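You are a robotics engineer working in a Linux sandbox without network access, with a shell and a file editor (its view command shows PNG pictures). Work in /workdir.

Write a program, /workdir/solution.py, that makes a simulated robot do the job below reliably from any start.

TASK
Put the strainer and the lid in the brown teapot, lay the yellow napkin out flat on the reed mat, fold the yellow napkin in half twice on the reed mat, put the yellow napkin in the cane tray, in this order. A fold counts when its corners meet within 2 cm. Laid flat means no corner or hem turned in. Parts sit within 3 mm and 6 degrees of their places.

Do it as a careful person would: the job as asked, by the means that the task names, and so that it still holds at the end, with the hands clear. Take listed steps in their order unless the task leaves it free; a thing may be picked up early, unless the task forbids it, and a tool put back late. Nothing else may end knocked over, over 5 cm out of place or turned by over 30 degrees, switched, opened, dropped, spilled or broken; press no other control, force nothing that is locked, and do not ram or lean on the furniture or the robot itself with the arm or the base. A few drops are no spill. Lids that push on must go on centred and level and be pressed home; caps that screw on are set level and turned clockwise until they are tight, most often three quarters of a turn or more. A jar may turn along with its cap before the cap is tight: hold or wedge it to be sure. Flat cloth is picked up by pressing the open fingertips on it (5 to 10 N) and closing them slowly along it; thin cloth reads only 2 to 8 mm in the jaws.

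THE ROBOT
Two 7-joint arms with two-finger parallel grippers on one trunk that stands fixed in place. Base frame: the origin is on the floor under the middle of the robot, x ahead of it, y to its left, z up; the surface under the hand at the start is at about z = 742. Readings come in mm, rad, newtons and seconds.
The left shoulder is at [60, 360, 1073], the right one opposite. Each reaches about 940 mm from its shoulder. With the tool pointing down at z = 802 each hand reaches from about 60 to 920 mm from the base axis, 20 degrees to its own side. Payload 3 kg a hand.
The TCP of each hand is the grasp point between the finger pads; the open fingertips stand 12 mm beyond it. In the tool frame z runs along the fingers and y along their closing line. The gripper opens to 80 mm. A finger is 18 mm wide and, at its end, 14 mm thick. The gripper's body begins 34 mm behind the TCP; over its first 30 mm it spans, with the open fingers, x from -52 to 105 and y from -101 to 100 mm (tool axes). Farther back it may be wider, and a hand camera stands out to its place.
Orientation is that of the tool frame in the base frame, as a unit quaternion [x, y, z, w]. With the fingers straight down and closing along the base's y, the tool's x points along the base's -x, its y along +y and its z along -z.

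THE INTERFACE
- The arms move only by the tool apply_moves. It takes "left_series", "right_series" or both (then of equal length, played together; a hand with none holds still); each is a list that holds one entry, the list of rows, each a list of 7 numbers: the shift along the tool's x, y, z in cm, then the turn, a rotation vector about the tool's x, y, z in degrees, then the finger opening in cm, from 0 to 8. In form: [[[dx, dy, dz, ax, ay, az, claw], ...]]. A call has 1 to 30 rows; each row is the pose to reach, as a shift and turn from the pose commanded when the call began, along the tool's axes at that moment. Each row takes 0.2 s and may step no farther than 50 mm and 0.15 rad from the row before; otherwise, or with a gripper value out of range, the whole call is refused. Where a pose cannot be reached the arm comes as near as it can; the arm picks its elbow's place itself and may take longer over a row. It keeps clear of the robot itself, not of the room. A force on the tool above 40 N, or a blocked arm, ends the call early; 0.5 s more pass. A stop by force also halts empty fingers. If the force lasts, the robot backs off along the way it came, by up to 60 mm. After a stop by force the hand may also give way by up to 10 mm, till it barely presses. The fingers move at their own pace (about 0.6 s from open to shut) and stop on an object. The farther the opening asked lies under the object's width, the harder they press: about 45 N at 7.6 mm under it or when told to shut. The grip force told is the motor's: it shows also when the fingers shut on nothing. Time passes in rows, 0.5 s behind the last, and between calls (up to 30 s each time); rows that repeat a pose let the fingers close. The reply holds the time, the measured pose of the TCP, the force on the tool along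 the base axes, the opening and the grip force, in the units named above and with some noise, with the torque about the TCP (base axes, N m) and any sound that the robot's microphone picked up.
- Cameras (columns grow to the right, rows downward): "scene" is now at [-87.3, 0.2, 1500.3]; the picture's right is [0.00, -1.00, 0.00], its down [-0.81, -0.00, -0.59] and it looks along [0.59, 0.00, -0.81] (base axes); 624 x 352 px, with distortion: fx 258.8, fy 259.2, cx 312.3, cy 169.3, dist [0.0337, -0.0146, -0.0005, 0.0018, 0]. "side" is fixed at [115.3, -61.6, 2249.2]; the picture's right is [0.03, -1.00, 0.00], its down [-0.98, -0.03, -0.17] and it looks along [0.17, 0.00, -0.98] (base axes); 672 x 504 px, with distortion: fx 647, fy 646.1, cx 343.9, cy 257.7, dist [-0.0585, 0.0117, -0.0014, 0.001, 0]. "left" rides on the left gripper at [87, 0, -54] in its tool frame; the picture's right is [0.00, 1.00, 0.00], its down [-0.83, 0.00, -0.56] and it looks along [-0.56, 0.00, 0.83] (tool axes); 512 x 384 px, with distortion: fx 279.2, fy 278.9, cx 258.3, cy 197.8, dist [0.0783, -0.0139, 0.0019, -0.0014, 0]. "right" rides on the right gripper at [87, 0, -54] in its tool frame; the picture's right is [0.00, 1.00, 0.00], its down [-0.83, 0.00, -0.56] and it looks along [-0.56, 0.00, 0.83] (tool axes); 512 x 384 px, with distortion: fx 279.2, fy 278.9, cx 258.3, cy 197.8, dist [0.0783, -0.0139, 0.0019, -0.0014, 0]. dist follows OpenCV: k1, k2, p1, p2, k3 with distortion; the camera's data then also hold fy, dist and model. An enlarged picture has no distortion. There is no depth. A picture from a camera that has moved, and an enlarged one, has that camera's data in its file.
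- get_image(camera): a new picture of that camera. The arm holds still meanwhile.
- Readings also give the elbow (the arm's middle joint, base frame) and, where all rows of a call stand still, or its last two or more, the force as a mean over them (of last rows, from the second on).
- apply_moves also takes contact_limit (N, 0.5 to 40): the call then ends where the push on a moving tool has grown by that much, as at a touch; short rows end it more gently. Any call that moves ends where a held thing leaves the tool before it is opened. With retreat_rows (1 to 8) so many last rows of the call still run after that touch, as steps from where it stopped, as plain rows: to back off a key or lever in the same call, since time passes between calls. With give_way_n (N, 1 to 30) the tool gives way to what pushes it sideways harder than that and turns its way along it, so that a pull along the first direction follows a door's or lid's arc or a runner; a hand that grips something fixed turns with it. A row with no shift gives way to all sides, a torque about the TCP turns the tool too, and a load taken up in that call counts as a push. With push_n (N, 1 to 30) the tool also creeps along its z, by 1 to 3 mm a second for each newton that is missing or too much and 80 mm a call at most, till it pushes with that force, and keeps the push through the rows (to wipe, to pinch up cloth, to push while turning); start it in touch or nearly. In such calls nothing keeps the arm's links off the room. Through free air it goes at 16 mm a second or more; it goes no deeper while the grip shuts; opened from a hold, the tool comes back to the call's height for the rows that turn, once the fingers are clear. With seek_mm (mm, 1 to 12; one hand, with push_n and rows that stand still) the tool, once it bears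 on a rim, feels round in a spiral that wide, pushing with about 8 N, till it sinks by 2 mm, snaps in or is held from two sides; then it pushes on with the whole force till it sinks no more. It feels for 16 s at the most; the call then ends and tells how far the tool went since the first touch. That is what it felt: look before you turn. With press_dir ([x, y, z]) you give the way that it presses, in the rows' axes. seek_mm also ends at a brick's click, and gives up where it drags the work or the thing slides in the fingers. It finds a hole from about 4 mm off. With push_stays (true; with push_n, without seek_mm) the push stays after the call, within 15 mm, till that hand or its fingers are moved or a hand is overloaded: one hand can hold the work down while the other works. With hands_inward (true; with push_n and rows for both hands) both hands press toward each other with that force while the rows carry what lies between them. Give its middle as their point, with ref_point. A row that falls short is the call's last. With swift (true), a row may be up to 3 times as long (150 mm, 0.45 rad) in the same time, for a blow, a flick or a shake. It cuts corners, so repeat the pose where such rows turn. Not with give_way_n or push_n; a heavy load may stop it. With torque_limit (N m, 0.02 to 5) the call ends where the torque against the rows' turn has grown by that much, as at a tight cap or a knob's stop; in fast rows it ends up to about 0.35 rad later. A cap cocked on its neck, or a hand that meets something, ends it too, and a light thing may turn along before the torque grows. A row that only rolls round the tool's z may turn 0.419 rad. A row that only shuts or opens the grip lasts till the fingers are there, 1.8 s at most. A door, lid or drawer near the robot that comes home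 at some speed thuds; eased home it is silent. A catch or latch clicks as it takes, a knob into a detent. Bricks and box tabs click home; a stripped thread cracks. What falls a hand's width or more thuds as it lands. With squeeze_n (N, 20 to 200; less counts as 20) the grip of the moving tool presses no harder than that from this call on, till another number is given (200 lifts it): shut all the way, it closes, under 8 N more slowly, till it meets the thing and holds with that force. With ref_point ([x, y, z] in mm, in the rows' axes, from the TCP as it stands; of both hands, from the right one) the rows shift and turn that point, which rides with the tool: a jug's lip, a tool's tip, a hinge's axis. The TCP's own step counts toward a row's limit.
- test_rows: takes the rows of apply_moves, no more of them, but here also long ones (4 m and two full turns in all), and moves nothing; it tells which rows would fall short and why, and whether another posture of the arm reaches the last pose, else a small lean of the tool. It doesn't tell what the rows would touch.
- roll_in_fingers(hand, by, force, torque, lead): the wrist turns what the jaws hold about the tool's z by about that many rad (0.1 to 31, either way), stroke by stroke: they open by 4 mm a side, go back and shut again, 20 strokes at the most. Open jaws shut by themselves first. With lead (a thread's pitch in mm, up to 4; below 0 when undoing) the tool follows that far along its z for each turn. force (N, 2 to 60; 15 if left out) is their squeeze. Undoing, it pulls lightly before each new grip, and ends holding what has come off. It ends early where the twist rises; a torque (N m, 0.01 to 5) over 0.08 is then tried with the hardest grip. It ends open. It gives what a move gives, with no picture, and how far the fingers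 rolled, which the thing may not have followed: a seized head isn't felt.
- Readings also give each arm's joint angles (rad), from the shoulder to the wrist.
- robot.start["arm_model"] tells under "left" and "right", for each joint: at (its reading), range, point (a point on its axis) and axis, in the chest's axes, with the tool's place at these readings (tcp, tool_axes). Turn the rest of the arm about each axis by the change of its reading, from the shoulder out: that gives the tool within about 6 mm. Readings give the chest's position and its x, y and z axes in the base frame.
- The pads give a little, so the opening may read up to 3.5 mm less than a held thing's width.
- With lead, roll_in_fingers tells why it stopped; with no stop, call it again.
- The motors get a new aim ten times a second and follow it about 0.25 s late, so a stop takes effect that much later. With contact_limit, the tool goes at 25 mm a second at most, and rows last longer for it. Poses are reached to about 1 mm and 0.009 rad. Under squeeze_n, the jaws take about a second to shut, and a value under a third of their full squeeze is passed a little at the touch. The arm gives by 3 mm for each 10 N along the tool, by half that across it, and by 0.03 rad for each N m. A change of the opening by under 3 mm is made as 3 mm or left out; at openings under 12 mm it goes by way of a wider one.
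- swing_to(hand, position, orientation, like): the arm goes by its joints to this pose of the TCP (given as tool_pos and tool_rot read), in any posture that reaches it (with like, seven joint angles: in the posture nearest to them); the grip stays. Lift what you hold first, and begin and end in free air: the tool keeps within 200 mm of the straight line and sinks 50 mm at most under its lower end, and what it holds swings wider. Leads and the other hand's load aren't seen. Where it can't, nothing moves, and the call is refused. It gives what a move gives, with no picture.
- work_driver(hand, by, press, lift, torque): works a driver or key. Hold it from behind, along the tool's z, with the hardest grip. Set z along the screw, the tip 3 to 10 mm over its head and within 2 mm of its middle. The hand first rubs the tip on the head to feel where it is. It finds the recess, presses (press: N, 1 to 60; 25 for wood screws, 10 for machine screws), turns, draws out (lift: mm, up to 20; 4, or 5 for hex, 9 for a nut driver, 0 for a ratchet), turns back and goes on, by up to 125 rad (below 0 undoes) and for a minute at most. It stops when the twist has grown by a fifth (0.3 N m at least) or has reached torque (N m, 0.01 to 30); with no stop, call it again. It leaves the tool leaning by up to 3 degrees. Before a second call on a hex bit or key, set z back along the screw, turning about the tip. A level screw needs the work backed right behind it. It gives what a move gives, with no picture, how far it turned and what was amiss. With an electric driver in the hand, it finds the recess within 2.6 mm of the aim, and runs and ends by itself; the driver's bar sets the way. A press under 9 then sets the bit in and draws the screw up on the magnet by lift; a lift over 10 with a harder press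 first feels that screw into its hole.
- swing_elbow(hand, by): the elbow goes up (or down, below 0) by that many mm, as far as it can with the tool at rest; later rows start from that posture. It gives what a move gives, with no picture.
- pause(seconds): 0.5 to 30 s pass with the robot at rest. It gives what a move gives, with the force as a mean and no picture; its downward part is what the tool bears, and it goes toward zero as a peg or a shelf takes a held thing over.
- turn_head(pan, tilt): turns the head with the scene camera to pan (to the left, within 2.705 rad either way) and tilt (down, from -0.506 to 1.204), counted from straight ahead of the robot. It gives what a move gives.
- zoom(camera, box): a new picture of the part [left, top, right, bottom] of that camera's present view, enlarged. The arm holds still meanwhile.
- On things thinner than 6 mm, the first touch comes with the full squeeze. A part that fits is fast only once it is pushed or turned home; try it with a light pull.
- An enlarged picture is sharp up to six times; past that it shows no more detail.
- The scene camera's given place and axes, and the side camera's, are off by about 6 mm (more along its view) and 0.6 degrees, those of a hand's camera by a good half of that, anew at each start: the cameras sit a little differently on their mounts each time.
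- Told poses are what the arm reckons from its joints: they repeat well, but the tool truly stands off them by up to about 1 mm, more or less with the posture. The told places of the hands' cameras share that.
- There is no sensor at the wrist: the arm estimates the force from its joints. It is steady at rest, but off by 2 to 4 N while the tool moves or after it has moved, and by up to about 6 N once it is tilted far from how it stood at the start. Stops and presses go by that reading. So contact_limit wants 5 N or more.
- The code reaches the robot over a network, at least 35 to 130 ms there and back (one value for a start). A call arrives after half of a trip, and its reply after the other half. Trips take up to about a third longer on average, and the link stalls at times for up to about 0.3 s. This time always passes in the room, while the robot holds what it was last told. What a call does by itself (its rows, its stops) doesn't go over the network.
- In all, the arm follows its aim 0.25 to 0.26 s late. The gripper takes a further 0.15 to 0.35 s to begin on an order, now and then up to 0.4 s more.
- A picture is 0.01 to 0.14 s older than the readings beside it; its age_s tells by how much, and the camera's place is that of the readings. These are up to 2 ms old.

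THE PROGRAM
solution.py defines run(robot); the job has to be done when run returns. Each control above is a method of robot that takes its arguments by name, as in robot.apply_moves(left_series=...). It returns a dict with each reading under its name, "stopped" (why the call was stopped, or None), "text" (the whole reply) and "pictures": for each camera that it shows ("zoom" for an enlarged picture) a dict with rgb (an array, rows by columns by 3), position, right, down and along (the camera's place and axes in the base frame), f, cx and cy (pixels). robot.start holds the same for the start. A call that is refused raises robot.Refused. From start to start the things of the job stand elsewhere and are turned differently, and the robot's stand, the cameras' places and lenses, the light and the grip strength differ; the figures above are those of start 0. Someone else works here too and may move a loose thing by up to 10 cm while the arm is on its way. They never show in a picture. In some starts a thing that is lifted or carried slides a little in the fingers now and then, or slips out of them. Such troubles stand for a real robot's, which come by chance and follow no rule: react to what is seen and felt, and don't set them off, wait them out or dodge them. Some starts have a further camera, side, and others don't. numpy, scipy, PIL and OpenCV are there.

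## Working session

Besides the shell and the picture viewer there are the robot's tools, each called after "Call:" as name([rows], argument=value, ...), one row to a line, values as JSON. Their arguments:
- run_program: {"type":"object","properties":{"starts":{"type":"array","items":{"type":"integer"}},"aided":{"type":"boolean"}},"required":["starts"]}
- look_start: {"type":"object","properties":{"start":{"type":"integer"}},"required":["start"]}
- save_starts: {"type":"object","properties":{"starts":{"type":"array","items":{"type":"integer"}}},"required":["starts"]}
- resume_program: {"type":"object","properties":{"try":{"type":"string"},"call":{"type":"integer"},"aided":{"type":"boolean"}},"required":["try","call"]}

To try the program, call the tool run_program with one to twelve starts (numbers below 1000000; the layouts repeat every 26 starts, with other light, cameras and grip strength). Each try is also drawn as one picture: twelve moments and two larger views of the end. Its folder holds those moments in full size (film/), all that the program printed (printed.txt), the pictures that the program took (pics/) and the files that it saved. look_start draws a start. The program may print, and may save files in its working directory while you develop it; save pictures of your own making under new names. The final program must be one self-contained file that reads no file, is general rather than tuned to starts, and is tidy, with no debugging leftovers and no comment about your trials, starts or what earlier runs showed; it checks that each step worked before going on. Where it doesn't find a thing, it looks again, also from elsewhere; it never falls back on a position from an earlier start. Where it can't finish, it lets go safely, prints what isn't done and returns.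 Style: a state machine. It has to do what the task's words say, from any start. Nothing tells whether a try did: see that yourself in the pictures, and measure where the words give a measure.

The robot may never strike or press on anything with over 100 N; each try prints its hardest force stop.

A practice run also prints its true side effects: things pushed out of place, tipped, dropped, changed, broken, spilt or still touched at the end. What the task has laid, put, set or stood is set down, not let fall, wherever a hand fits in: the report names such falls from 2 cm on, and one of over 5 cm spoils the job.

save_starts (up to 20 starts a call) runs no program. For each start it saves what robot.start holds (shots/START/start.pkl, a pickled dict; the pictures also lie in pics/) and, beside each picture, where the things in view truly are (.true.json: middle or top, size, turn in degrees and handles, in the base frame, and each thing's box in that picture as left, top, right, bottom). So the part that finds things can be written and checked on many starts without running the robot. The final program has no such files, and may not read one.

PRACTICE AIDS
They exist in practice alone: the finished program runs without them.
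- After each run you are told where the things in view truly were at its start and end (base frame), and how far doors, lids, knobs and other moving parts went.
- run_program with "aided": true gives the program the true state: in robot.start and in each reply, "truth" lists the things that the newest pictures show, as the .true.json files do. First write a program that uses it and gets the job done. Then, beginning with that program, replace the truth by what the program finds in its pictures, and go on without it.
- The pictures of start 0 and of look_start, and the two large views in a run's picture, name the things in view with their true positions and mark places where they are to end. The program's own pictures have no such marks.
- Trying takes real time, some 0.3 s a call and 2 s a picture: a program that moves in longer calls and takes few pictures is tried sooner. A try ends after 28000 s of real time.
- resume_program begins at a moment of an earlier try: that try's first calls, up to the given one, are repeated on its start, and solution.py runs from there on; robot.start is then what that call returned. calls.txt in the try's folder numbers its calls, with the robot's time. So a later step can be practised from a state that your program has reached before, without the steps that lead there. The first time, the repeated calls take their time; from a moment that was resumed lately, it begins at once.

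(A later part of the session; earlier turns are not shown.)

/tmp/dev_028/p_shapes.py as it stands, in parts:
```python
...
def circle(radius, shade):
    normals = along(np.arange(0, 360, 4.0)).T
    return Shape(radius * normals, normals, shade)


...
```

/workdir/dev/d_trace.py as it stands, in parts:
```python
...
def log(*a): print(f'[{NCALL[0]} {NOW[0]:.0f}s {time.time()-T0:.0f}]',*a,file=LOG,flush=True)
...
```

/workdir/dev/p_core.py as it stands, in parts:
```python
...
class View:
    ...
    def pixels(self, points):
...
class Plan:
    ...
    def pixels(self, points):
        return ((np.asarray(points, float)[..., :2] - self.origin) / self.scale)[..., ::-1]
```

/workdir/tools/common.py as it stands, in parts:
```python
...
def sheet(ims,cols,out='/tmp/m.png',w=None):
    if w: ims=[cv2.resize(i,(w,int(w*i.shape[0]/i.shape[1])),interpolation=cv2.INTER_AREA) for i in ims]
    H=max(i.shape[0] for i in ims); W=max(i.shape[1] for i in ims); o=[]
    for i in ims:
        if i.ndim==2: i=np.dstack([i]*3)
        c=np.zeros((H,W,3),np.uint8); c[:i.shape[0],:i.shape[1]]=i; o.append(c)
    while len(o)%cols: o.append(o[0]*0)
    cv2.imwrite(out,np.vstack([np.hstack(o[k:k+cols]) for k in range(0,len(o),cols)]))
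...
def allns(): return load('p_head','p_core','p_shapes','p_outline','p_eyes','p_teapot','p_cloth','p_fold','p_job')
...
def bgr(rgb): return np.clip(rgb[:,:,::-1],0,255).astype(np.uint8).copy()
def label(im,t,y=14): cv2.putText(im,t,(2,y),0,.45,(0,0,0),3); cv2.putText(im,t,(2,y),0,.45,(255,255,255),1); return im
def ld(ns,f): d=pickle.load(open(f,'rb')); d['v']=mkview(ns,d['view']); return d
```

```bash
cd /workdir/dev; cat d_trace.py x_var.py x_lab.py x_again.py x_until.py; cat ../tools/mk.sh ../tools/common.py ../tools/sub.py ../tools/seq.py ../tools/big.py; ls ../runs/034_start101 | head -50
```

```text
# ======== development only
import os, time, pickle, re, json, traceback
np.set_printoptions(precision=1, suppress=True, linewidth=200)
T0=time.time(); LOG=open('log.txt','a'); START=int((re.findall(r'start(\d+)',os.getcwd()) or [0])[-1])
TRUTH={}; NCALL=[0]; NOW=[0.]; STATE=['']; JOB=[None]; HOOK={}
def log(*a): print(f'[{NCALL[0]} {NOW[0]:.0f}s {time.time()-T0:.0f}]',*a,file=LOG,flush=True)
def note_truth(r):
    for t in r.get('truth',[]): TRUTH[t['name']]=t
def cloth():
    n=TRUTH.get('yellow napkin')
    if not n: return ''
    C=np.array(n['own_corners']); D=np.linalg.norm(C[:,None]-C,axis=-1)
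    return f"open {n['lies_open']} near {np.sort(D,1)[:,1].max():.0f} all {D.max():.0f} {C.astype(int).tolist()}"
def parts(): return [(k[-6:],TRUTH[k]['centre'],TRUTH[k]['tilt']) for k in ('teapot strainer','brown teapot lid','brown teapot') if k in TRUTH]
def hands(): 
    a=JOB[0].arms; return ' '.join(f"{h[0].upper()}{a.pose(h)[0]} F{a.force(h)} o{a.opening(h)} g{a.grip(h)}" for h in HANDS)
class Spy:
    def __init__(s,robot): s.r=robot; s.start=robot.start; s.Refused=robot.Refused; note_truth(robot.start)
    def __getattr__(s,name):
        def f(**a):
            NCALL[0]+=1
            try: r=getattr(s.r,name)(**a)
            except s.Refused as e: log('   REFUSED',name,str(e)[:200]); raise
            note_truth(r); NOW[0]=r.get('t',NOW[0])
            if name=='apply_moves' and HOOK.get('text'): log(r['text'][:1500])
            if name=='swing_to': log('   SWING',a['hand'],'like' in a)
            if r.get('stopped'): log('   STOP',r['stopped'][:90],[r.get(h+'_opening') for h in HANDS])
            if name in('apply_moves','test_rows') and ('short' in r['text'] or 'sound' in r['text']): log('   TEXT' if name!='test_rows' else '   TEST',[l[:170] for l in r['text'].split('\n') if 'short' in l or 'sound' in l])
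            if name=='apply_moves' and ('push_n' in a or 'contact_limit' in a): log('   moved',{k:v for k,v in a.items() if k in('push_n','contact_limit')},*[f"{h[0].upper()}{np.array(r[h+'_tool_pos'])} F{np.array(r[h+'_ft_force'])} o{r[h+'_opening']}" for h in HANDS if h+'_series' in a])
            return r
        return f
def wrap_method(cls,name,after):
    old=getattr(cls,name)
    def new(self,*a,**k):
        r=old(self,*a,**k); after(self,r,*a,**k); return r
    new.__name__=name; setattr(cls,name,new)
def _moved(s,r,ways,*a,**k):
    off={h:(round(dist(s.pose(h)[0],s.aim[h][0]),1),round(float(Rotation.from_matrix(s.aim[h][1].T@s.pose(h)[1]).magnitude()),3)) for h in ways}
    if not r or any(a>3.5 and s.pose(h)[0][2]>775 or b>.03 for h,(a,b) in off.items()): log('   move',r,off)
wrap_method(Arms,'move',_moved)
def keep(tag,view,**more):
    t=JOB[0].table
    pickle.dump(dict(view={**view.__dict__,'rgb':view.rgb.astype(np.float16)},truth=dict(TRUTH),state=STATE[0],mat=t.mat,tray=t.tray,tray_yaw=t.tray_yaw,pot=t.pot,**more),open(f'v{NCALL[0]:04d}_{STATE[0]}_{tag}.pkl','wb'))
LAST=[None]
def _seen(s,r,cam,*a): LAST[0]=(r,cam); (STATE[0] in('survey','find_part','pick_part','seat_part','check_seat','fold_once','fold_again','stow') and keep(cam,r))
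wrap_method(Eyes,'view',_seen); wrap_method(Eyes,'close_up',_seen)
def quadlog(o):
    if o.area<7e4: return ''
    q=np.array([f.point for f in o.flaws()[::2]]); return 'L'+str(np.r_[np.linalg.norm(np.roll(q,-1,0)-q,axis=1),dist(q[0],q[2]),dist(q[1],q[3])].round().astype(int))
def _napkin(s,o):
    keep('napkin',LAST[0][0],hand=LAST[0][1],c=o.middle,did=HOOK.get('did',''),held=s.held); b=o.box()
    log('NAPKIN after',HOOK.get('did',''),'area',round(o.area/841),'box',np.linalg.norm(b[1:],axis=1),'flaws',np.array([f.size for f in o.flaws()]) if o.area>7e4 else '',cloth(),quadlog(o))
wrap_method(ClothWork,'see_napkin',_napkin)
wrap_method(ClothWork,'pinch',lambda s,r,g: log('   pinch',r,[(x.spot,round(x.yaw),x.tilt,int(x.out.any())) for x in g.values()],[s.arms.opening(h) for h in g]))
wrap_method(ClothWork,'press',lambda s,r,g: log('   press',[(round(float(r[h]-s.touch(g[h])[2]),1),float(s.arms.force(h)[2])) for h in g]))
wrap_method(ClothWork,'slide',lambda s,r,*a,**k: log('   slide',r,*a))
wrap_method(ClothWork,'lift',lambda s,r,w,**k: log('   lift',r,[(s.arms.opening(h),s.arms.grip(h)) for h in w],cloth() if STATE[0][:4] in('fold','stow') else ''))
def C4(): return np.array(TRUTH['yellow napkin']['own_corners'],float)
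def stage(tag): log('   STAGE',tag,json.dumps(dict(C=C4().tolist(),L=JOB[0].arms.pose('left')[0].tolist(),R=JOB[0].arms.pose('right')[0].tolist(),o=[JOB[0].arms.opening(h) for h in HANDS])))
def zkeep(j,tag,w=120):
    for h in HANDS:
        r=j.arms.call('zoom',camera=h,box=[256-w,max(384-int(w*1.5),0),256+w,384]); keep(tag+'_'+h,View(r['pictures']['zoom'],j.eyes.gains[h]).remounted(j.eyes.errors[h]),pose=j.arms.pose(h))
def _over(s,stops):
    stage('grip'); zkeep(s,'grip')
    for k in range(len(stops)):
        if not s.arms.move(s.joined(stops[k:k+1])): return False
        stage(f'arc{k}')
        if k==1 and s.folds: zkeep(s,'mid',255)
    zkeep(s,'end'); return True
if HOOK.get('split',True): FoldStates.carry_over=_over
wrap_method(Outline,'lengthwise',lambda s,r: (log('   QUAD',json.dumps(r.round(1).tolist())),stage('start')))
wrap_method(FoldStates,'fold',lambda s,r,*a: (stage('done'),zkeep(s,'free',200),log('   fold',r.__name__,s.napkin_at,s.crease_side)))
wrap_method(TeapotStates,'see_part',lambda s,r,*a,**k: log('   see',r,parts()[int(s.part is LID):][:1]))
wrap_method(Table,'pot_in',lambda s,r,*a: log('   pot',r,parts()))
wrap_method(Table,'find_mat',lambda s,r: log('   mat',s.mat,TRUTH.get('reed mat',{}).get('top'),s.eyes.errors['left'],s.eyes.errors['right']))
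wrap_method(Table,'find_tray',lambda s,r: log('   tray',s.tray,s.tray_yaw,TRUTH.get('cane tray',{}).get('centre')))
MEMO=('chance','tries','steps_done','spot','foot','hand','clutter','napkin_at','held','stalls','widest','misses','quad','cures','folds','crease_side')
def memo(j): return dict(job={k:getattr(j,k) for k in MEMO},lid=j.part is LID,table={k:getattr(j.table,k) for k in('mat','tray','pot','tray_yaw')},eyes=dict(errors=j.eyes.errors,gains=j.eyes.gains,mount=j.eyes.mount,lens={h:v.__dict__ for h,v in j.eyes.lens.items()}),start={k:j.arms.robot.start[k] for k in('arm_model','chest position','pictures')},claw=j.arms.claw,aim=j.arms.aim,truth=dict(TRUTH))
def drive(j,state,limit):
    JOB[0]=j; prev=''
    try:
        while state and NOW[0]<limit and state.__name__!=HOOK.get('until'):
            STATE[0]=n=state.__name__
            if n in('spread','check_fold','find_part','check_stowed'): pickle.dump(memo(j),open(f'memo{NCALL[0]:04d}_{n}.pkl','wb'))
            if n in('drag','lay','comb','iron','tauten','turn_round','fold_once','fold_again','turn_strip','draw_near','stow') or n=='centre' and prev!='comb': HOOK['did']=n+(str(j.worst) if n in('comb','iron') else '')
            log('STATE',n,*(parts() if n in('check_seat','part_slipped') or n=='spread' and 'did' not in HOOK else []))
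            state=state(); prev=n
            if state is None and HOOK.get('again'): log('DONE',cloth()); j.tries.clear(); state=j.start_over
    except Stuck as e: log('STUCK',e); print('Stuck',e)
    except Exception: log('CRASH',traceback.format_exc()); print(traceback.format_exc())
    j.withdraw(); log('END',j.steps_done,cloth()); print('steps',j.steps_done,'t',NOW[0])
def revive(robot,path):
    m=pickle.load(open(path,'rb')); r=robot.pause(seconds=0.5); robot.start={**r,**m['start']}; TRUTH.update(m['truth']); j=Job(robot)
    for k,v in m['job'].items(): setattr(j,k,v)
    for k,v in m['table'].items(): setattr(j.table,k,v)
    j.part=LID if m['lid'] else STRAINER; j.eyes.errors=m['eyes']['errors']; j.eyes.gains=m['eyes']['gains']; j.eyes.mount=m['eyes']['mount'];  JOB[0]=j; return j
def run(robot):
    j=Job(Spy(robot)); drive(j,j.survey,LIMIT)
ARCS={0:ARC,1:((0.3,0.36),(0.65,0.68),(1.0,0.86),(1.35,0.62),(1.65,0.36),(1.88,0.15)),2:((0.3,0.45),(0.65,0.8),(1.0,1.0),(1.35,0.72),(1.65,0.42),(1.88,0.17))}
V={80:0,91:1,86:2,98:0,83:1,78:2,90:0,93:1,94:2,101:0,103:2,81:1}.get(START,0); ARC=ARCS[V]; log('VARIANT',V)

def snap(j,tag,hands=HANDS):
    for h in hands:
        r=j.arms.call('get_image',camera=h); cv2.imwrite(f's{NCALL[0]:03d}_{tag}_{h}.png',r['pictures'][h]['rgb'][:,:,::-1])
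hands_=hands
def after1(robot):
    j=revive(Spy(robot),'/workdir/runs/018_start9/memo0171_look_at_smoothing.pkl'); j.cures=np.zeros(8,int)
    j.crease_side=along(55.); j.top=[0,3]; j.folds=1; j.napkin_at=np.array([608.,-8]); STATE[0]='lab'; return j
def flat9(robot):
    j=revive(Spy(robot),'/workdir/runs/018_start9/memo0171_look_at_smoothing.pkl'); j.cures=np.zeros(8,int); STATE[0]='lab'; return j
def zsnap(j,tag,h,w=96):
    r=j.arms.call('zoom',camera=h,box=[256-w,int(310-w*.75),256+w,min(int(310+w*.75),384)]); cv2.imwrite(f's{NCALL[0]:03d}_{tag}_{h}.png',r['pictures']['zoom']['rgb'][:,:,::-1])
    log('SNAP',tag,j.arms.pose(h)[0],j.arms.force(h),'o',j.arms.opening(h),cloth())
def variant():
    p='/workdir/dev/queue.txt'; q=open(p).read().split(); open(p,'w').write(' '.join(q[1:])); log('VARIANT',q[0]); return q[0]
def rel(tag,d,pairs):
    C=C4(); s=across(d)
    log('REL',tag,*[f"{a}-{b}:{np.array([(C[a]-C[b])[:2]@d,(C[a]-C[b])[:2]@s,(C[a]-C[b])[2]])}" for a,b in pairs],'| z',C[:,2]-742,cloth()[:30])
def pr(left,right,tilt,inset,inset_r=None):
    u=unit(left-right); left=left-inset*u; right=right+(inset if inset_r is None else inset_r)*u
    return Pair((left+right)/2,heading(u),dist(left,right),tilt)
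def sh(p,v): return p._replace(middle=p.middle+v)
def both(j,tag,w=96):
    for h in HANDS: zsnap(j,tag,h,w)
def scoop2(j,src,d,pin=28,g0=36,depth=3,tag=None):
    a=j.arms; P=lambda c:sh(src,d*(pin-c/2))
    ok=a.move(j.joined(j.pair_approach(P(g0),g0)))
    a.move(j.joined([j.pair_stop(P(g0),-depth,g0,3)]*2))
    log('pressed',ok,hands())
    a.move(j.joined([j.pair_stop(P(c),-depth,c,3) for c in (*np.arange(g0-4,0,-4),0,0,0)]))
    j.lift(j.joined([j.pair_stop(P(0),5,step=3)]*2+[j.pair_stop(sh(P(0),8*d),22,step=8)]),rest=2)
    if tag: both(j,tag+'grip')
def arc(j,src,dst,d,pin=28,over=0,end=5):
    p,q=sh(src,d*pin),sh(dst,d*(over-pin)); R=dist(p.middle,q.middle)/2
    return j.arms.move(j.joined([j.pair_stop(blend(p,q,s/2),z*R,step=22) for s,z in ((.3,.45),(.65,.75),(1,.9),(1.35,.8),(1.65,.55),(1.9,.22))]+[j.pair_stop(q,end+6,step=10),j.pair_stop(q,end,step=4)]),rest=1)
def letgo(j,dst,d,pin=28,over=0,end=5,claw=24):
    q=sh(dst,d*(over-pin))
    j.arms.move(j.joined([j.pair_stop(q,end,claw)]*3+[j.pair_stop(q,45,claw,12)]))
def flatten(j,dst,d,back=60,wide=72,depth=1.5):
    a=j.arms; P=lambda c:sh(dst,d*(c/2-back))
    a.move(j.joined([j.pair_stop(P(0),45,4.0),j.pair_stop(P(0),8,4.0,14),j.pair_stop(P(0),-depth,4.0,3),j.pair_stop(P(0),-depth,4.0)]))
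    log('pressed',hands())
    a.move(j.joined([j.pair_stop(P(c),-depth,c,9) for c in np.linspace(4,wide,10)[1:]]+[j.pair_stop(P(wide),-depth,wide)]*2+[j.pair_stop(P(wide),45,wide,12)]))
def look(j,tag):
    HOOK['did']=tag; j.napkin_at=C4()[:,:2].mean(0); j.napkin=j.see_napkin()
def sweep(j,dst,d,pin=28,over=0,end=4,claw=30,far=52):
    q=sh(dst,d*(over-pin))
    j.arms.move(j.joined([j.pair_stop(q,end,claw)]*3+[j.pair_stop(sh(q,far*d),end,claw,9),j.pair_stop(sh(q,far*d),45,claw,12)]))
def flatten2(j,dst,d,back=60,wide=72,depth=3,lean=2.):
    a=j.arms; R=turn(at(across(d),0),-lean)
    def S(c,above,step=35):
        s=j.pair_stop(sh(dst,d*(c/2-back)),above,c,step)
        return {h:t._replace(rotation=R@t.rotation,position=t.position+UP*(c/2+7)*np.sin(np.radians(lean))) for h,t in s.items()}
    a.move(j.joined([S(4,45),S(4,8,14),S(4,-depth,3),S(4,-depth)]))
    log('pressed',hands())
    a.move(j.joined([S(c,-depth,9) for c in np.linspace(4,wide,10)[1:]]+[S(wide,-depth)]*2+[S(wide,45,12)]))
HOOK['again']=True
HOOK['until']='spread'
#!/bin/bash
# mk.sh            clean build;   mk.sh LIMIT [extra.py]   development build
cd /workdir/dev; cat p_head.py p_core.py p_shapes.py p_outline.py p_eyes.py p_teapot.py p_cloth.py p_fold.py p_job.py > ../solution.py
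if [ -n "$1" ]; then cat d_trace.py >> ../solution.py; echo "LIMIT=$1" >> ../solution.py; fi
if [ -n "$2" ]; then cat $2 >> ../solution.py; fi
python3 -m py_compile ../solution.py && wc -l ../solution.py
import sys, glob, pickle, numpy as np, cv2, re
def load(*parts):
    ns={}; exec(compile(''.join(open(f'/workdir/dev/{p}.py').read() for p in parts),'parts','exec'),ns); return ns
def mkview(ns,d):
    v=ns['View'].__new__(ns['View']); v.__dict__.update(d); v.rgb=v.rgb.astype(np.float32); return v
def sheet(ims,cols,out='/tmp/m.png',w=None):
    if w: ims=[cv2.resize(i,(w,int(w*i.shape[0]/i.shape[1])),interpolation=cv2.INTER_AREA) for i in ims]
    H=max(i.shape[0] for i in ims); W=max(i.shape[1] for i in ims); o=[]
    for i in ims:
        if i.ndim==2: i=np.dstack([i]*3)
        c=np.zeros((H,W,3),np.uint8); c[:i.shape[0],:i.shape[1]]=i; o.append(c)
    while len(o)%cols: o.append(o[0]*0)
    cv2.imwrite(out,np.vstack([np.hstack(o[k:k+cols]) for k in range(0,len(o),cols)]))
np.set_printoptions(precision=2, suppress=True, linewidth=200)
def allns(): return load('p_head','p_core','p_shapes','p_outline','p_eyes','p_teapot','p_cloth','p_fold','p_job')
def C(T,n): t=T[n]; return np.array(t.get('centre') or t['top'],float)
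def bgr(rgb): return np.clip(rgb[:,:,::-1],0,255).astype(np.uint8).copy()
def label(im,t,y=14): cv2.putText(im,t,(2,y),0,.45,(0,0,0),3); cv2.putText(im,t,(2,y),0,.45,(255,255,255),1); return im
def ld(ns,f): d=pickle.load(open(f,'rb')); d['v']=mkview(ns,d['view']); return d
def sub(p,*pairs):
    p=f'/workdir/dev/{p}.py'; s=open(p).read()
    for a,b in pairs:
        assert s.count(a)==1,(p,a,s.count(a)); s=s.replace(a,b)
    open(p,'w').write(s)
def between(p,a,b,new):
    f=f'/workdir/dev/{p}.py'; s=open(f).read(); i=s.index(a); j=s.index(b,i) if b else len(s); open(f,'w').write(s[:i]+new+s[j:])
import sys,glob,re
for f in sorted(glob.glob(f'/workdir/runs/{sys.argv[1]}*/log.txt')):
    out=[]
    for l in open(f):
        m=re.search(r'\[(\d+) (\d+)s.*NAPKIN after (\S*) area (\d+).*flaws (\[.*?\])? open (\S+) near (\d+) all (\d+)',l)
        if m:
            d=m[3]; x=f"{d}:{m[6][1:] if m[6][0]=='0' else m[6]}"
            if m[5]: x+='/'+str(int(max(map(float,m[5][1:-1].split()))))
            if d[:4] in('fold','stow'): x+=f"({m[7] if d=='fold_once' else m[8]})@{m[2]}"
            if not out or out[-1].split('@')[0]!=x.split('@')[0]: out.append(x)
        elif 'STUCK' in l or 'CRASH' in l: out.append(l.strip()[:70])
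        elif 'pinch False' in l: out.append('MISS')
        elif 'slide False' in l: out.append('noslide')
        elif 'part_slipped' in l: out.append('slip')
        elif ' DONE ' in l: out.append('DONE')
        elif 'STOP' in l and 'as much as' not in l and 'held thing' not in l: out.append('STOP')
        elif ' END ' in l: out.append('END'+l.split('END')[1][:2]+' t='+l.split()[1])
    print(f.split('/')[-2][4:],' '.join(out)); print()
import sys; sys.path.insert(0,'/workdir/tools')
from naps import *
# big.py cols width RUN:idx,idx ...
ims=[]
for a in sys.argv[3:]:
    run,_,sl=a.partition(':'); fs=sorted(glob.glob(f'/workdir/runs/{run}/v*napkin.pkl'))
    for k in sl.split(','):
        im=draw(fs[int(k)],int(sys.argv[2]),185); d=ld(ns,fs[int(k)]); label(im,str([round(p[2]-742) for p in d['truth']['yellow napkin']['own_corners']])+' #'+k,30); ims.append(im)
sheet(ims,int(sys.argv[1]))
calls.txt
film
film.png
log.txt
memo0013_find_part.pkl
memo0043_find_part.pkl
memo0073_spread.pkl
memo0085_spread.pkl
memo0096_spread.pkl
memo0109_spread.pkl
memo0124_spread.pkl
memo0132_spread.pkl
memo0139_spread.pkl
memo0145_spread.pkl
memo0150_spread.pkl
memo0171_check_fold.pkl
memo0177_check_fold.pkl
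memo0200_check_fold.pkl
memo0211_check_stowed.pkl
pics
printed.txt
solution.py
v0001_survey_scene.pkl
v0003_survey_right.pkl
v0005_survey_right.pkl
v0007_survey_left.pkl
v0011_survey_left.pkl
v0013_survey_right.pkl
v0015_find_part_left.pkl
v0018_pick_part_left.pkl
v0021_pick_part_left.pkl
v0029_pick_part_right.pkl
v0032_pick_part_right.pkl
v0037_seat_part_right.pkl
v0043_check_seat_right.pkl
v0045_find_part_left.pkl
v0048_pick_part_left.pkl
v0051_pick_part_left.pkl
v0059_pick_part_right.pkl
v0062_pick_part_right.pkl
v0067_seat_part_right.pkl
v0073_check_seat_right.pkl
v0075_spread_napkin.pkl
v0087_spread_napkin.pkl
v0098_spread_napkin.pkl
v0111_spread_napkin.pkl
v0128_spread_napkin.pkl
v0134_spread_napkin.pkl
v0141_spread_napkin.pkl
v0147_spread_napkin.pkl
```

```bash
cd /workdir; python3 tools/seq.py 034; grep -h -E "STAGE|QUAD" runs/034_start101/log.txt | cut -c1-330
```

```text
start101 :.22 drag:.34 lay:.65 lay:.7 lay:.95/3 iron0:.96/4 comb0:.96/4 iron0:.97/-2 tauten:.97/-4 fold_once:.51(17)@333 turn_strip:.51 fold_again:.26(11)@382 stow:.26(17)@412 END 5 t=414s

start103 :.25 drag:.3 lay:.43 lay:.52 lay:.63 lay:.88/45 turn_round:.9/21 noslide turn_round:.91/47 turn_round:.91/21 noslide turn_round:.91/47 turn_round:.92/22 noslide turn_round:.91/47 turn_round:.91/21 noslide turn_round:.91/48 turn_round:.92/21 noslide turn_round:.91/47 turn_round:.91/22 noslide turn_round:.91/20 comb0:.91/29 iron0:.93/39 END 2 t=487s

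start78 :.21 drag:.45 lay:.78 lay:.95/7 comb0:.95/3 iron1:.95/0 tauten:.98/0 fold_once:.5(20)@294 turn_strip:.5 fold_again:.26(14)@340 STOP stow:.27(25)@369 END 5 t=372s

start80 :.23 drag:.37 MISS lay:.38 lay:.55 lay:.74 lay:.66 lay:.86/16 comb0:.92/25 comb6:.95/23 iron6:.88/39 comb6:.95/2 tauten:.98/0 fold_once:.5(27)@374 turn_strip:.51 fold_again:.26(27)@428 stow:.26(38)@457 END 5 t=460s

start81 :.23 drag:.32 lay:.63 lay:.93/-2 tauten:.94/-2 tauten:.96/-3 fold_once:.49(9)@242 turn_strip:.5 fold_again:.25(29)@290 stow:.26(42)@318 END 5 t=321s

start83 :.21 drag:.32 lay:.48 lay:.63 lay:.65 lay:.95/12 comb0:.97/-1 fold_once:.5(24)@300 turn_strip:.5 fold_again:.26(18)@346 stow:.27(38)@382 drag:.31 lay:.35 lay:.44 END 2 t=486s

start86 :.21 drag:.34 lay:.48 lay:.66 lay:.93/3 iron6:.96/-1 tauten:.99/-6 fold_once:.5(11)@291 turn_strip:.51 fold_again:.25(143)@345 stow:.25(125)@375 END 5 t=378s

start90 slip slip :.2 drag:.31 lay:.49 lay:.87/41 comb3:.93/45 comb7:.94/12 turn_round:.95/14 comb7:.94/13 iron7:.95/5 comb7:.96/5 tauten:.96/5 fold_once:.48(34)@383 turn_strip:.49 fold_again:.25(149)@437 stow:.25(154)@475 END 5 t=477s

start91 :.21 drag:.44 lay:.8/12 lay:.97/-4 tauten:.99/-4 draw_near:.98/-4 fold_once:.49(23)@259 lay:.49 lay:.45 lay:.95/13 noslide turn_round:.85/49 turn_round:.86/44 comb3:.86/43 centre:.88/40 iron3:.88/39 noslide turn_round:.78 lay:.93/13 noslide turn_round:.87/12 END 2 t=496s

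start93 :.23 drag:.33 lay:.4 lay:.52 lay:.96/1 iron2:.96/1 fold_once:.49(19)@284 turn_strip:.51 fold_again:.27(24)@338 stow:.27(39)@373 END 5 t=376s

start94 slip [36 53s 69] STUCK the strainer was not found standing on the table END 0 t=56s

start98 :.26 drag:.31 lay:.3 lay:.48 lay:.7 STOP lay:.81/12 comb2:.82/11 iron2:.82/3 iron0:.77 lay:.93/20 comb4:.95/2 tauten:.99/0 fold_once:.51(19)@384 turn_strip:.51 fold_again:.26(23)@433 stow:.26(23)@465 END 5 t=468s

[152 302s 828]    QUAD [[417.2, -275.8], [703.3, -274.5], [705.9, 17.4], [411.9, 24.7]]
[152 302s 828]    STAGE start {"C": [[706.0, -274.0, 744.0], [707.0, 18.0, 746.0], [412.0, 22.0, 746.0], [419.0, -274.0, 743.0]], "L": [599.9, 439.9, 960.1], "R": [614.0, -123.7, 1085.2], "o": [79.5, 80.0]}
[156 314s 866]    STAGE grip {"C": [[706.0, -273.0, 744.0], [705.0, 19.0, 746.0], [449.0, 18.0, 782.0], [453.0, -271.0, 763.0]], "L": [449.1, 10.2, 775.5], "R": [453.3, -262.0, 775.6], "o": [1.7, 1.9]}
[159 316s 877]    STAGE arc0 {"C": [[706.0, -273.0, 744.0], [705.0, 19.0, 746.0], [476.0, 17.0, 812.0], [479.0, -272.0, 794.0]], "L": [476.7, 10.0, 804.9], "R": [479.6, -262.1, 806.7], "o": [1.7, 1.9]}
[160 317s 884]    STAGE arc1 {"C": [[706.0, -273.0, 744.0], [705.0, 19.0, 746.0], [518.0, 17.0, 848.0], [520.0, -273.0, 829.0]], "L": [518.4, 9.4, 840.8], "R": [520.3, -263.5, 841.6], "o": [1.7, 1.9]}
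[161 319s 894]    STAGE arc2 {"C": [[707.0, -273.0, 744.0], [705.0, 19.0, 746.0], [559.0, 16.0, 866.0], [560.0, -273.0, 846.0]], "L": [559.5, 8.5, 859.4], "R": [560.6, -263.6, 859.3], "o": [1.7, 1.9]}
[162 320s 900]    STAGE arc3 {"C": [[707.0, -273.0, 744.0], [705.0, 19.0, 746.0], [601.0, 16.0, 854.0], [600.0, -273.0, 835.0]], "L": [600.7, 8.6, 847.8], "R": [600.5, -264.1, 848.3], "o": [1.7, 1.9]}
[163 321s 906]    STAGE arc4 {"C": [[707.0, -272.0, 744.0], [705.0, 19.0, 746.0], [636.0, 15.0, 825.0], [635.0, -274.0, 805.0]], "L": [636.1, 7.4, 818.4], "R": [635.2, -264.5, 818.7], "o": [1.7, 1.9]}
[164 323s 916]    STAGE arc5 {"C": [[707.0, -272.0, 744.0], [705.0, 19.0, 746.0], [666.0, 14.0, 786.0], [664.0, -274.0, 768.0]], "L": [666.4, 7.1, 779.6], "R": [664.5, -264.6, 780.7], "o": [1.7, 1.9]}
[165 324s 922]    STAGE arc6 {"C": [[709.0, -271.0, 744.0], [706.0, 20.0, 748.0], [678.0, 15.0, 771.0], [676.0, -274.0, 752.0]], "L": [678.4, 7.4, 764.1], "R": [675.9, -265.1, 765.1], "o": [1.7, 1.9]}
[166 325s 930]    STAGE arc7 {"C": [[709.0, -272.0, 744.0], [706.0, 19.0, 750.0], [679.0, 15.0, 767.0], [676.0, -274.0, 746.0]], "L": [679.3, 7.3, 760.5], "R": [676.1, -264.9, 758.9], "o": [1.7, 2.0]}
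[169 329s 944]    STAGE done {"C": [[709.0, -271.0, 744.0], [707.0, 20.0, 745.0], [703.0, 17.0, 745.0], [698.0, -274.0, 756.0]], "L": [720.8, 6.6, 799.2], "R": [717.4, -265.6, 798.9], "o": [21.7, 22.0]}
[179 348s 982]    QUAD [[482.1, -285.3], [728.5, -119.9], [651.3, 5.2], [399.9, -164.2]]
[179 348s 982]    STAGE start {"C": [[485.0, -286.0, 745.0], [729.0, -121.0, 745.0], [725.0, -119.0, 745.0], [478.0, -277.0, 756.0]], "L": [599.7, 439.4, 959.9], "R": [615.8, -143.4, 1084.9], "o": [80.0, 80.0]}
[183 360s 1020]    STAGE grip {"C": [[511.0, -264.0, 763.0], [726.0, -120.0, 745.0], [721.0, -118.0, 745.0], [503.0, -253.0, 776.0]], "L": [440.7, -159.1, 777.0], "R": [502.7, -251.5, 778.1], "o": [3.5, 2.0]}
[186 361s 1029]    STAGE arc0 {"C": [[535.0, -248.0, 797.0], [726.0, -120.0, 745.0], [721.0, -118.0, 745.0], [527.0, -237.0, 810.0]], "L": [463.5, -142.8, 810.2], "R": [526.4, -235.6, 811.9], "o": [3.5, 2.0]}
[187 363s 1038]    STAGE arc1 {"C": [[570.0, -224.0, 833.0], [726.0, -120.0, 745.0], [721.0, -119.0, 745.0], [562.0, -213.0, 846.0]], "L": [500.3, -118.3, 846.9], "R": [561.5, -211.2, 848.0], "o": [3.5, 2.0]}
[190 364s 1050]    STAGE arc2 {"C": [[604.0, -200.0, 852.0], [726.0, -121.0, 745.0], [721.0, -119.0, 745.0], [597.0, -189.0, 865.0]], "L": [535.8, -94.9, 865.4], "R": [596.3, -187.6, 866.5], "o": [3.5, 2.0]}
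[191 366s 1057]    STAGE arc3 {"C": [[639.0, -177.0, 839.0], [726.0, -121.0, 745.0], [721.0, -119.0, 745.0], [632.0, -165.0, 852.0]], "L": [571.7, -70.9, 853.5], "R": [631.2, -164.2, 853.5], "o": [3.5, 2.0]}
[192 367s 1068]    STAGE arc4 {"C": [[670.0, -157.0, 809.0], [726.0, -121.0, 745.0], [722.0, -119.0, 745.0], [662.0, -145.0, 822.0]], "L": [602.6, -50.0, 822.8], "R": [661.6, -144.1, 823.6], "o": [3.5, 2.0]}
[193 368s 1086]    STAGE arc5 {"C": [[695.0, -140.0, 769.0], [726.0, -121.0, 745.0], [722.0, -118.0, 745.0], [687.0, -129.0, 782.0]], "L": [628.6, -32.5, 783.4], "R": [686.8, -127.4, 783.5], "o": [3.5, 2.0]}
[194 369s 1096]    STAGE arc6 {"C": [[704.0, -134.0, 754.0], [727.0, -122.0, 745.0], [724.0, -119.0, 745.0], [697.0, -122.0, 767.0]], "L": [637.9, -25.7, 768.1], "R": [696.4, -121.0, 768.9], "o": [3.6, 2.0]}
[195 370s 1104]    STAGE arc7 {"C": [[705.0, -134.0, 748.0], [727.0, -123.0, 745.0], [723.0, -120.0, 745.0], [697.0, -122.0, 761.0]], "L": [638.5, -26.0, 762.5], "R": [696.6, -121.1, 762.6], "o": [3.6, 2.0]}
[198 374s 1126]    STAGE done {"C": [[727.0, -119.0, 753.0], [731.0, -123.0, 744.0], [727.0, -120.0, 745.0], [728.0, -113.0, 744.0]], "L": [672.8, -2.0, 801.5], "R": [731.5, -97.3, 801.0], "o": [21.6, 22.0]}
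```

```bash
cd /workdir; cat > tools/stages.py <<'E'
import sys,glob,re,json,numpy as np
np.set_printoptions(precision=0,suppress=True,linewidth=220)
def folds(f):
    cur=None; var=''
    for l in open(f):
        if 'VARIANT' in l: var=l.split('VARIANT')[1].strip()
        if 'STATE fold_' in l: cur=dict(kind=l.split()[-1],var=var,st={})
        elif cur is not None and ' QUAD ' in l: cur['Q']=np.array(json.loads(l.split('QUAD')[1]))
        elif cur is not None and ' STAGE ' in l:
            m=re.search(r'STAGE (\S+) (.*)',l); cur['st'][m[1]]={k:np.array(v) for k,v in json.loads(m[2]).items()}
            if m[1]=='done':
                if 'grip' in cur['st']: yield cur
                cur=None
def i(v): return '('+','.join(f'{x:.0f}' for x in v)+')'
if __name__=='__main__':
  for kind in('fold_once','fold_again'):
    print(kind)
    for f in sorted(glob.glob(f'/workdir/runs/{sys.argv[1]}*/log.txt')):
        for c in folds(f):
            if c['kind']!=kind: continue
            Q=c['Q']; d=(Q[1:3].mean(0)-Q[[0,3]].mean(0)); d/=np.linalg.norm(d); s=np.array([-d[1],d[0]]); M=np.array([[*d,0],[*s,0],[0,0,1]])
            S=c['st']; C0=S['start']['C']; last=[k for k in S if k.startswith('arc')][-1]
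            out=[f.split('start')[1].split('/')[0].rjust(3),'V'+c['var'],'o',str(S['grip']['o'].tolist())]
            if kind=='fold_once':
                idx=[np.linalg.norm(C0[:,:2]-q,axis=1).argmin() for q in Q]
                out+=['len',i([np.linalg.norm(C0[idx[a]]-C0[idx[b]]) for a,b in((0,1),(3,2),(0,3),(1,2))])]
                for a,b,h in((0,1,'R'),(3,2,'L')):
                    a,b=idx[a],idx[b]
                    out+=['|',h,'tip',i(M@(S['grip']['C'][a]-S['grip'][h])),'drag',i((M@(S[last]['C'][b]-C0[b]))[:2]),'sw',i((M@(S['done']['C'][b]-S[last]['C'][b]))[:2]),'err',i(M@(S['done']['C'][a]-S['done']['C'][b]))]
            else:
                o=np.argsort(C0[:,:2]@d); src,dst=o[:2],o[2:]; h='R' if (C0[src,:2].mean(0)-Q.mean(0))@s<0 else 'L'
                out+=[h,'pre',i(M@(C0[src[0]]-C0[src[1]])),i(M@(C0[dst[0]]-C0[dst[1]])),'tips',*[i(M@(S['grip']['C'][a]-S['grip'][h])) for a in src],'drag',*[i((M@(S[last]['C'][b]-C0[b]))[:2]) for b in dst],'end',*[i(M@(S['done']['C'][a]-S['done']['C'][dst].mean(0))) for a in (*src,dst[0])]]
            print(*out)
E
python3 tools/stages.py 034
```

```text
fold_once
101 V0 o [1.7, 1.9] len (287,295,296,292) | R tip (-0,-9,-13) drag (3,2) sw (-0,1) err (-11,-3,12) | L tip (-0,8,6) drag (-1,1) sw (1,1) err (-4,-3,0)
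 78 V2 o [2.2, 7.0] len (287,294,293,289) | R tip (-2,-5,-12) drag (-3,-1) sw (7,0) err (-14,11,10) | L tip (-0,15,-12) drag (4,1) sw (-1,-0) err (-9,5,5)
 80 V0 o [2.0, 2.0] len (293,291,285,287) | R tip (-0,-14,-13) drag (-2,-2) sw (-3,-5) err (-7,5,14) | L tip (-1,10,-7) drag (2,-2) sw (33,-6) err (-21,-7,15)
 81 V1 o [2.0, 2.0] len (286,285,296,292) | R tip (-0,-13,-13) drag (3,1) sw (0,0) err (-7,0,5) | L tip (-0,4,7) drag (-1,1) sw (5,-1) err (-6,-3,-3)
 83 V1 o [2.0, 2.7] len (282,286,286,287) | R tip (0,-13,-11) drag (20,1) sw (2,-0) err (-19,-1,14) | L tip (-1,4,7) drag (0,1) sw (9,-2) err (-6,-4,2)
 86 V2 o [2.3, 1.8] len (295,293,292,294) | R tip (-0,-7,13) drag (6,-7) sw (-1,-1) err (5,10,2) | L tip (-1,1,0) drag (-3,-7) sw (36,-4) err (-5,2,10)
 90 V0 o [1.8, 2.1] len (289,293,289,287) | R tip (-8,-12,-22) drag (-3,-0) sw (25,2) err (-28,2,19) | L tip (0,13,-12) drag (1,4) sw (8,1) err (-6,-4,14)
 91 V1 o [2.1, 2.1] len (285,289,292,294) | R tip (-0,-11,9) drag (-0,9) sw (0,0) err (-3,-7,2) | L tip (0,0,9) drag (-7,9) sw (1,0) err (13,-19,1)
 93 V1 o [2.1, 1.6] len (275,280,289,293) | R tip (-0,-3,0) drag (6,1) sw (-1,-1) err (-17,6,6) | L tip (-0,9,4) drag (9,-5) sw (13,-2) err (-10,-9,-1)
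 98 V0 o [1.8, 1.7] len (293,277,291,288) | R tip (-1,-3,4) drag (1,-3) sw (-1,-2) err (-18,1,4) | L tip (-0,2,8) drag (-3,-4) sw (39,3) err (-7,-3,-2)
fold_again
101 V0 o [3.5, 2.0] R pre (-1,11,11) (-2,4,0) tips (-1,-1,-2) (-0,-15,-15) drag (-2,0) (-3,-1) end (4,8,-0) (-0,3,8) (-1,2,0)
 78 V2 o [1.6, 2.3] R pre (-10,-15,-11) (-5,-10,-5) tips (1,-14,-11) (1,-2,1) drag (-2,1) (-3,-5) end (-8,4,-2) (-1,12,-5) (-3,-2,-1)
 80 V0 o [2.2, 2.8] R pre (-3,-10,-14) (-11,21,14) tips (-4,-17,-14) (-0,-3,8) drag (-2,5) (-1,3) end (-13,-9,18) (8,-6,3) (-3,11,2)
 81 V1 o [1.7, 3.1] R pre (-0,9,5) (-4,4,-3) tips (-1,-11,-11) (-2,-18,-16) drag (10,8) (8,4) end (-16,3,14) (-23,-4,15) (-0,4,-1)
 83 V1 o [3.5, 2.0] L pre (-4,7,-4) (-0,20,-15) tips (0,15,-14) (-1,5,-13) drag (2,0) (3,12) end (-12,-4,12) (-2,-9,12) (-2,4,0)
 86 V2 o [2.1, 1.6] R pre (-11,3,-3) (-1,-4,-10) tips (-31,-7,-34) (0,-14,-10) drag (1,4) (5,5) end (-113,81,25) (1,-3,8) (-2,-3,0)
 90 V0 o [8.2, 1.9] L pre (-5,8,-14) (-3,-26,20) tips (2,-1,-7) (1,9,9) drag (-1,-14) (-2,-2) end (-109,-86,13) (-2,16,-1) (5,-19,2)
 93 V1 o [2.9, 2.4] L pre (-8,12,1) (-7,-16,7) tips (-8,14,-16) (-0,3,3) drag (8,-0) (2,1) end (-8,8,15) (-0,-6,5) (0,-9,1)
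 98 V0 o [1.8, 1.8] R pre (-0,18,4) (-3,6,-2) tips (-10,18,1) (1,-13,-14) drag (-1,6) (-1,6) end (5,11,10) (-7,0,20) (-2,3,-2)
```

```bash
cd /workdir; cat tools/naps.py; python3 - <<'E'
import glob,re,json,numpy as np
np.set_printoptions(precision=0,suppress=True,linewidth=220)
for f in sorted(glob.glob('runs/034*/log.txt')):
    for l in open(f):
        m=re.search(r'NAPKIN after (fold_again|stow).*?(\[\[.*\]\])',l)
        if m:
            C=np.array(json.loads(m[2])); print(f[9:17],m[1],(C-np.r_[C[:,:2].mean(0),742]).round().astype(int).tolist())
E
```

```text
import sys,json; sys.path.insert(0,'/workdir/tools')
from common import *
ns=allns(); globals().update(ns)
def draw(f,w=330,half=215):
    d=ld(ns,f); T=d['truth']['yellow napkin']; pl=Plan(d['v'],d['c'],half,743,2*half/w); im=bgr(pl.rgb)
    for k,p in enumerate(T['own_corners']): cv2.circle(im,tuple(pl.pixels(p).astype(int).tolist()),3,(0,0,255) if p[2]<748 else (255,0,255),1)
    im=im[::-1,::-1].copy(); return label(im,f"{f.split('start')[1].split('_')[0]} {d['did']} {T['lies_open']}")
if __name__=='__main__':
    ims=[]
    for a in sys.argv[1:]:
        run,_,sl=a.partition(':'); fs=sorted(glob.glob(f'/workdir/runs/{run}/v*napkin.pkl'))
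        ims+=[draw(f) for f in (eval(f'fs[{sl}]') if sl else fs)]
    sheet(ims,6)
start101 fold_again [[-1, 0, 11], [3, -4, 2], [-1, -1, 3], [0, 6, 2]]
start101 stow [[3, -10, 12], [4, 4, 6], [0, 3, 6], [-7, 3, 7]]
start78/ fold_again [[5, 1, 10], [-4, 7, 4], [-5, -3, 7], [3, -5, 8]]
start78/ stow [[1, 11, 15], [-6, -6, 7], [2, -13, 9], [4, 8, 12]]
start80/ fold_again [[9, 3, 6], [-7, -11, 21], [7, -4, 1], [-10, 11, 5]]
start80/ stow [[0, 12, 7], [7, -21, 25], [7, 10, 4], [-14, -1, 9]]
start81/ fold_again [[-7, -1, 19], [-9, -11, 20], [10, 2, 6], [5, 9, 4]]
start81/ stow [[-4, -3, 23], [8, -24, 21], [2, 13, 11], [-6, 13, 6]]
start83/ fold_again [[4, -4, 4], [6, 5, 5], [-7, 4, 16], [-2, -6, 17]]
start83/ stow [[8, 9, 9], [-2, 9, 8], [-17, -18, 17], [12, -1, 21]]
start83/ stow [[8, 9, 9], [-2, 9, 8], [-17, -18, 17], [12, -1, 21]]
start86/ fold_again [[35, 2, 1], [37, -3, 9], [-105, 5, 26], [34, -5, 1]]
start86/ stow [[7, 31, 4], [12, 30, 11], [-31, -87, 19], [12, 27, 4]]
start90/ fold_again [[-106, -13, 16], [40, 14, 2], [27, -19, 5], [38, 18, 1]]
start90/ stow [[25, -107, 10], [-19, 40, 5], [18, 31, 8], [-24, 35, 4]]
start93/ fold_again [[7, 6, 2], [-4, -9, 4], [-2, -6, 8], [0, 10, 18]]
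start93/ stow [[-9, 8, 4], [11, 8, 8], [10, 6, 11], [-11, -22, 20]]
start98/ fold_again [[-4, -6, 24], [5, -4, 6], [-1, 0, 2], [0, 10, 14]]
start98/ stow [[8, -11, 19], [3, 4, 9], [-2, 1, 5], [-9, 5, 18]]
```

```bash
cd /workdir; cat > tools/tagged.py <<'E'
import sys; sys.path.insert(0,'/workdir/tools')
from common import *
ns=allns()
# tagged.py cols width half RUNGLOB did1,did2 : plan views of the napkin after those steps, true corners marked
cols,w,half=map(int,sys.argv[1:4]); ims=[]
for run in sys.argv[4].split(','):
  for r in sorted(glob.glob(f'/workdir/runs/{run}')):
    for f in sorted(glob.glob(r+'/v*napkin.pkl')):
        d=ld(ns,f)
        if d['did'] not in sys.argv[5].split(','): continue
        Cn=np.array(d['truth']['yellow napkin']['own_corners'],float)
        p=ns['Plan'](d['v'],d['c'],half,744,2*half/w); im=bgr(p.rgb*1.0)
        for k,c in enumerate(Cn):
            ray=c-d['v'].position; q=d['v'].position+ray*(744-d['v'].position[2])/ray[2]
            u=p.pixels(q).astype(int); cv2.circle(im,tuple(map(int,u)),2,[(0,0,255),(0,160,0),(255,0,0),(255,0,255)][k],-1)
        im=np.ascontiguousarray(im[::-1,::-1]); label(im,r.split('/')[-1][4:]+' '+d['did']+str([round(c[2]-742) for c in Cn])); ims.append(im)
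sheet(ims,cols)
E
python3 tools/tagged.py 4 400 125 034_start80,034_start81,034_start83,034_start93,034_start78,034_start98 fold_again,stow
```

```text
(no output)
```

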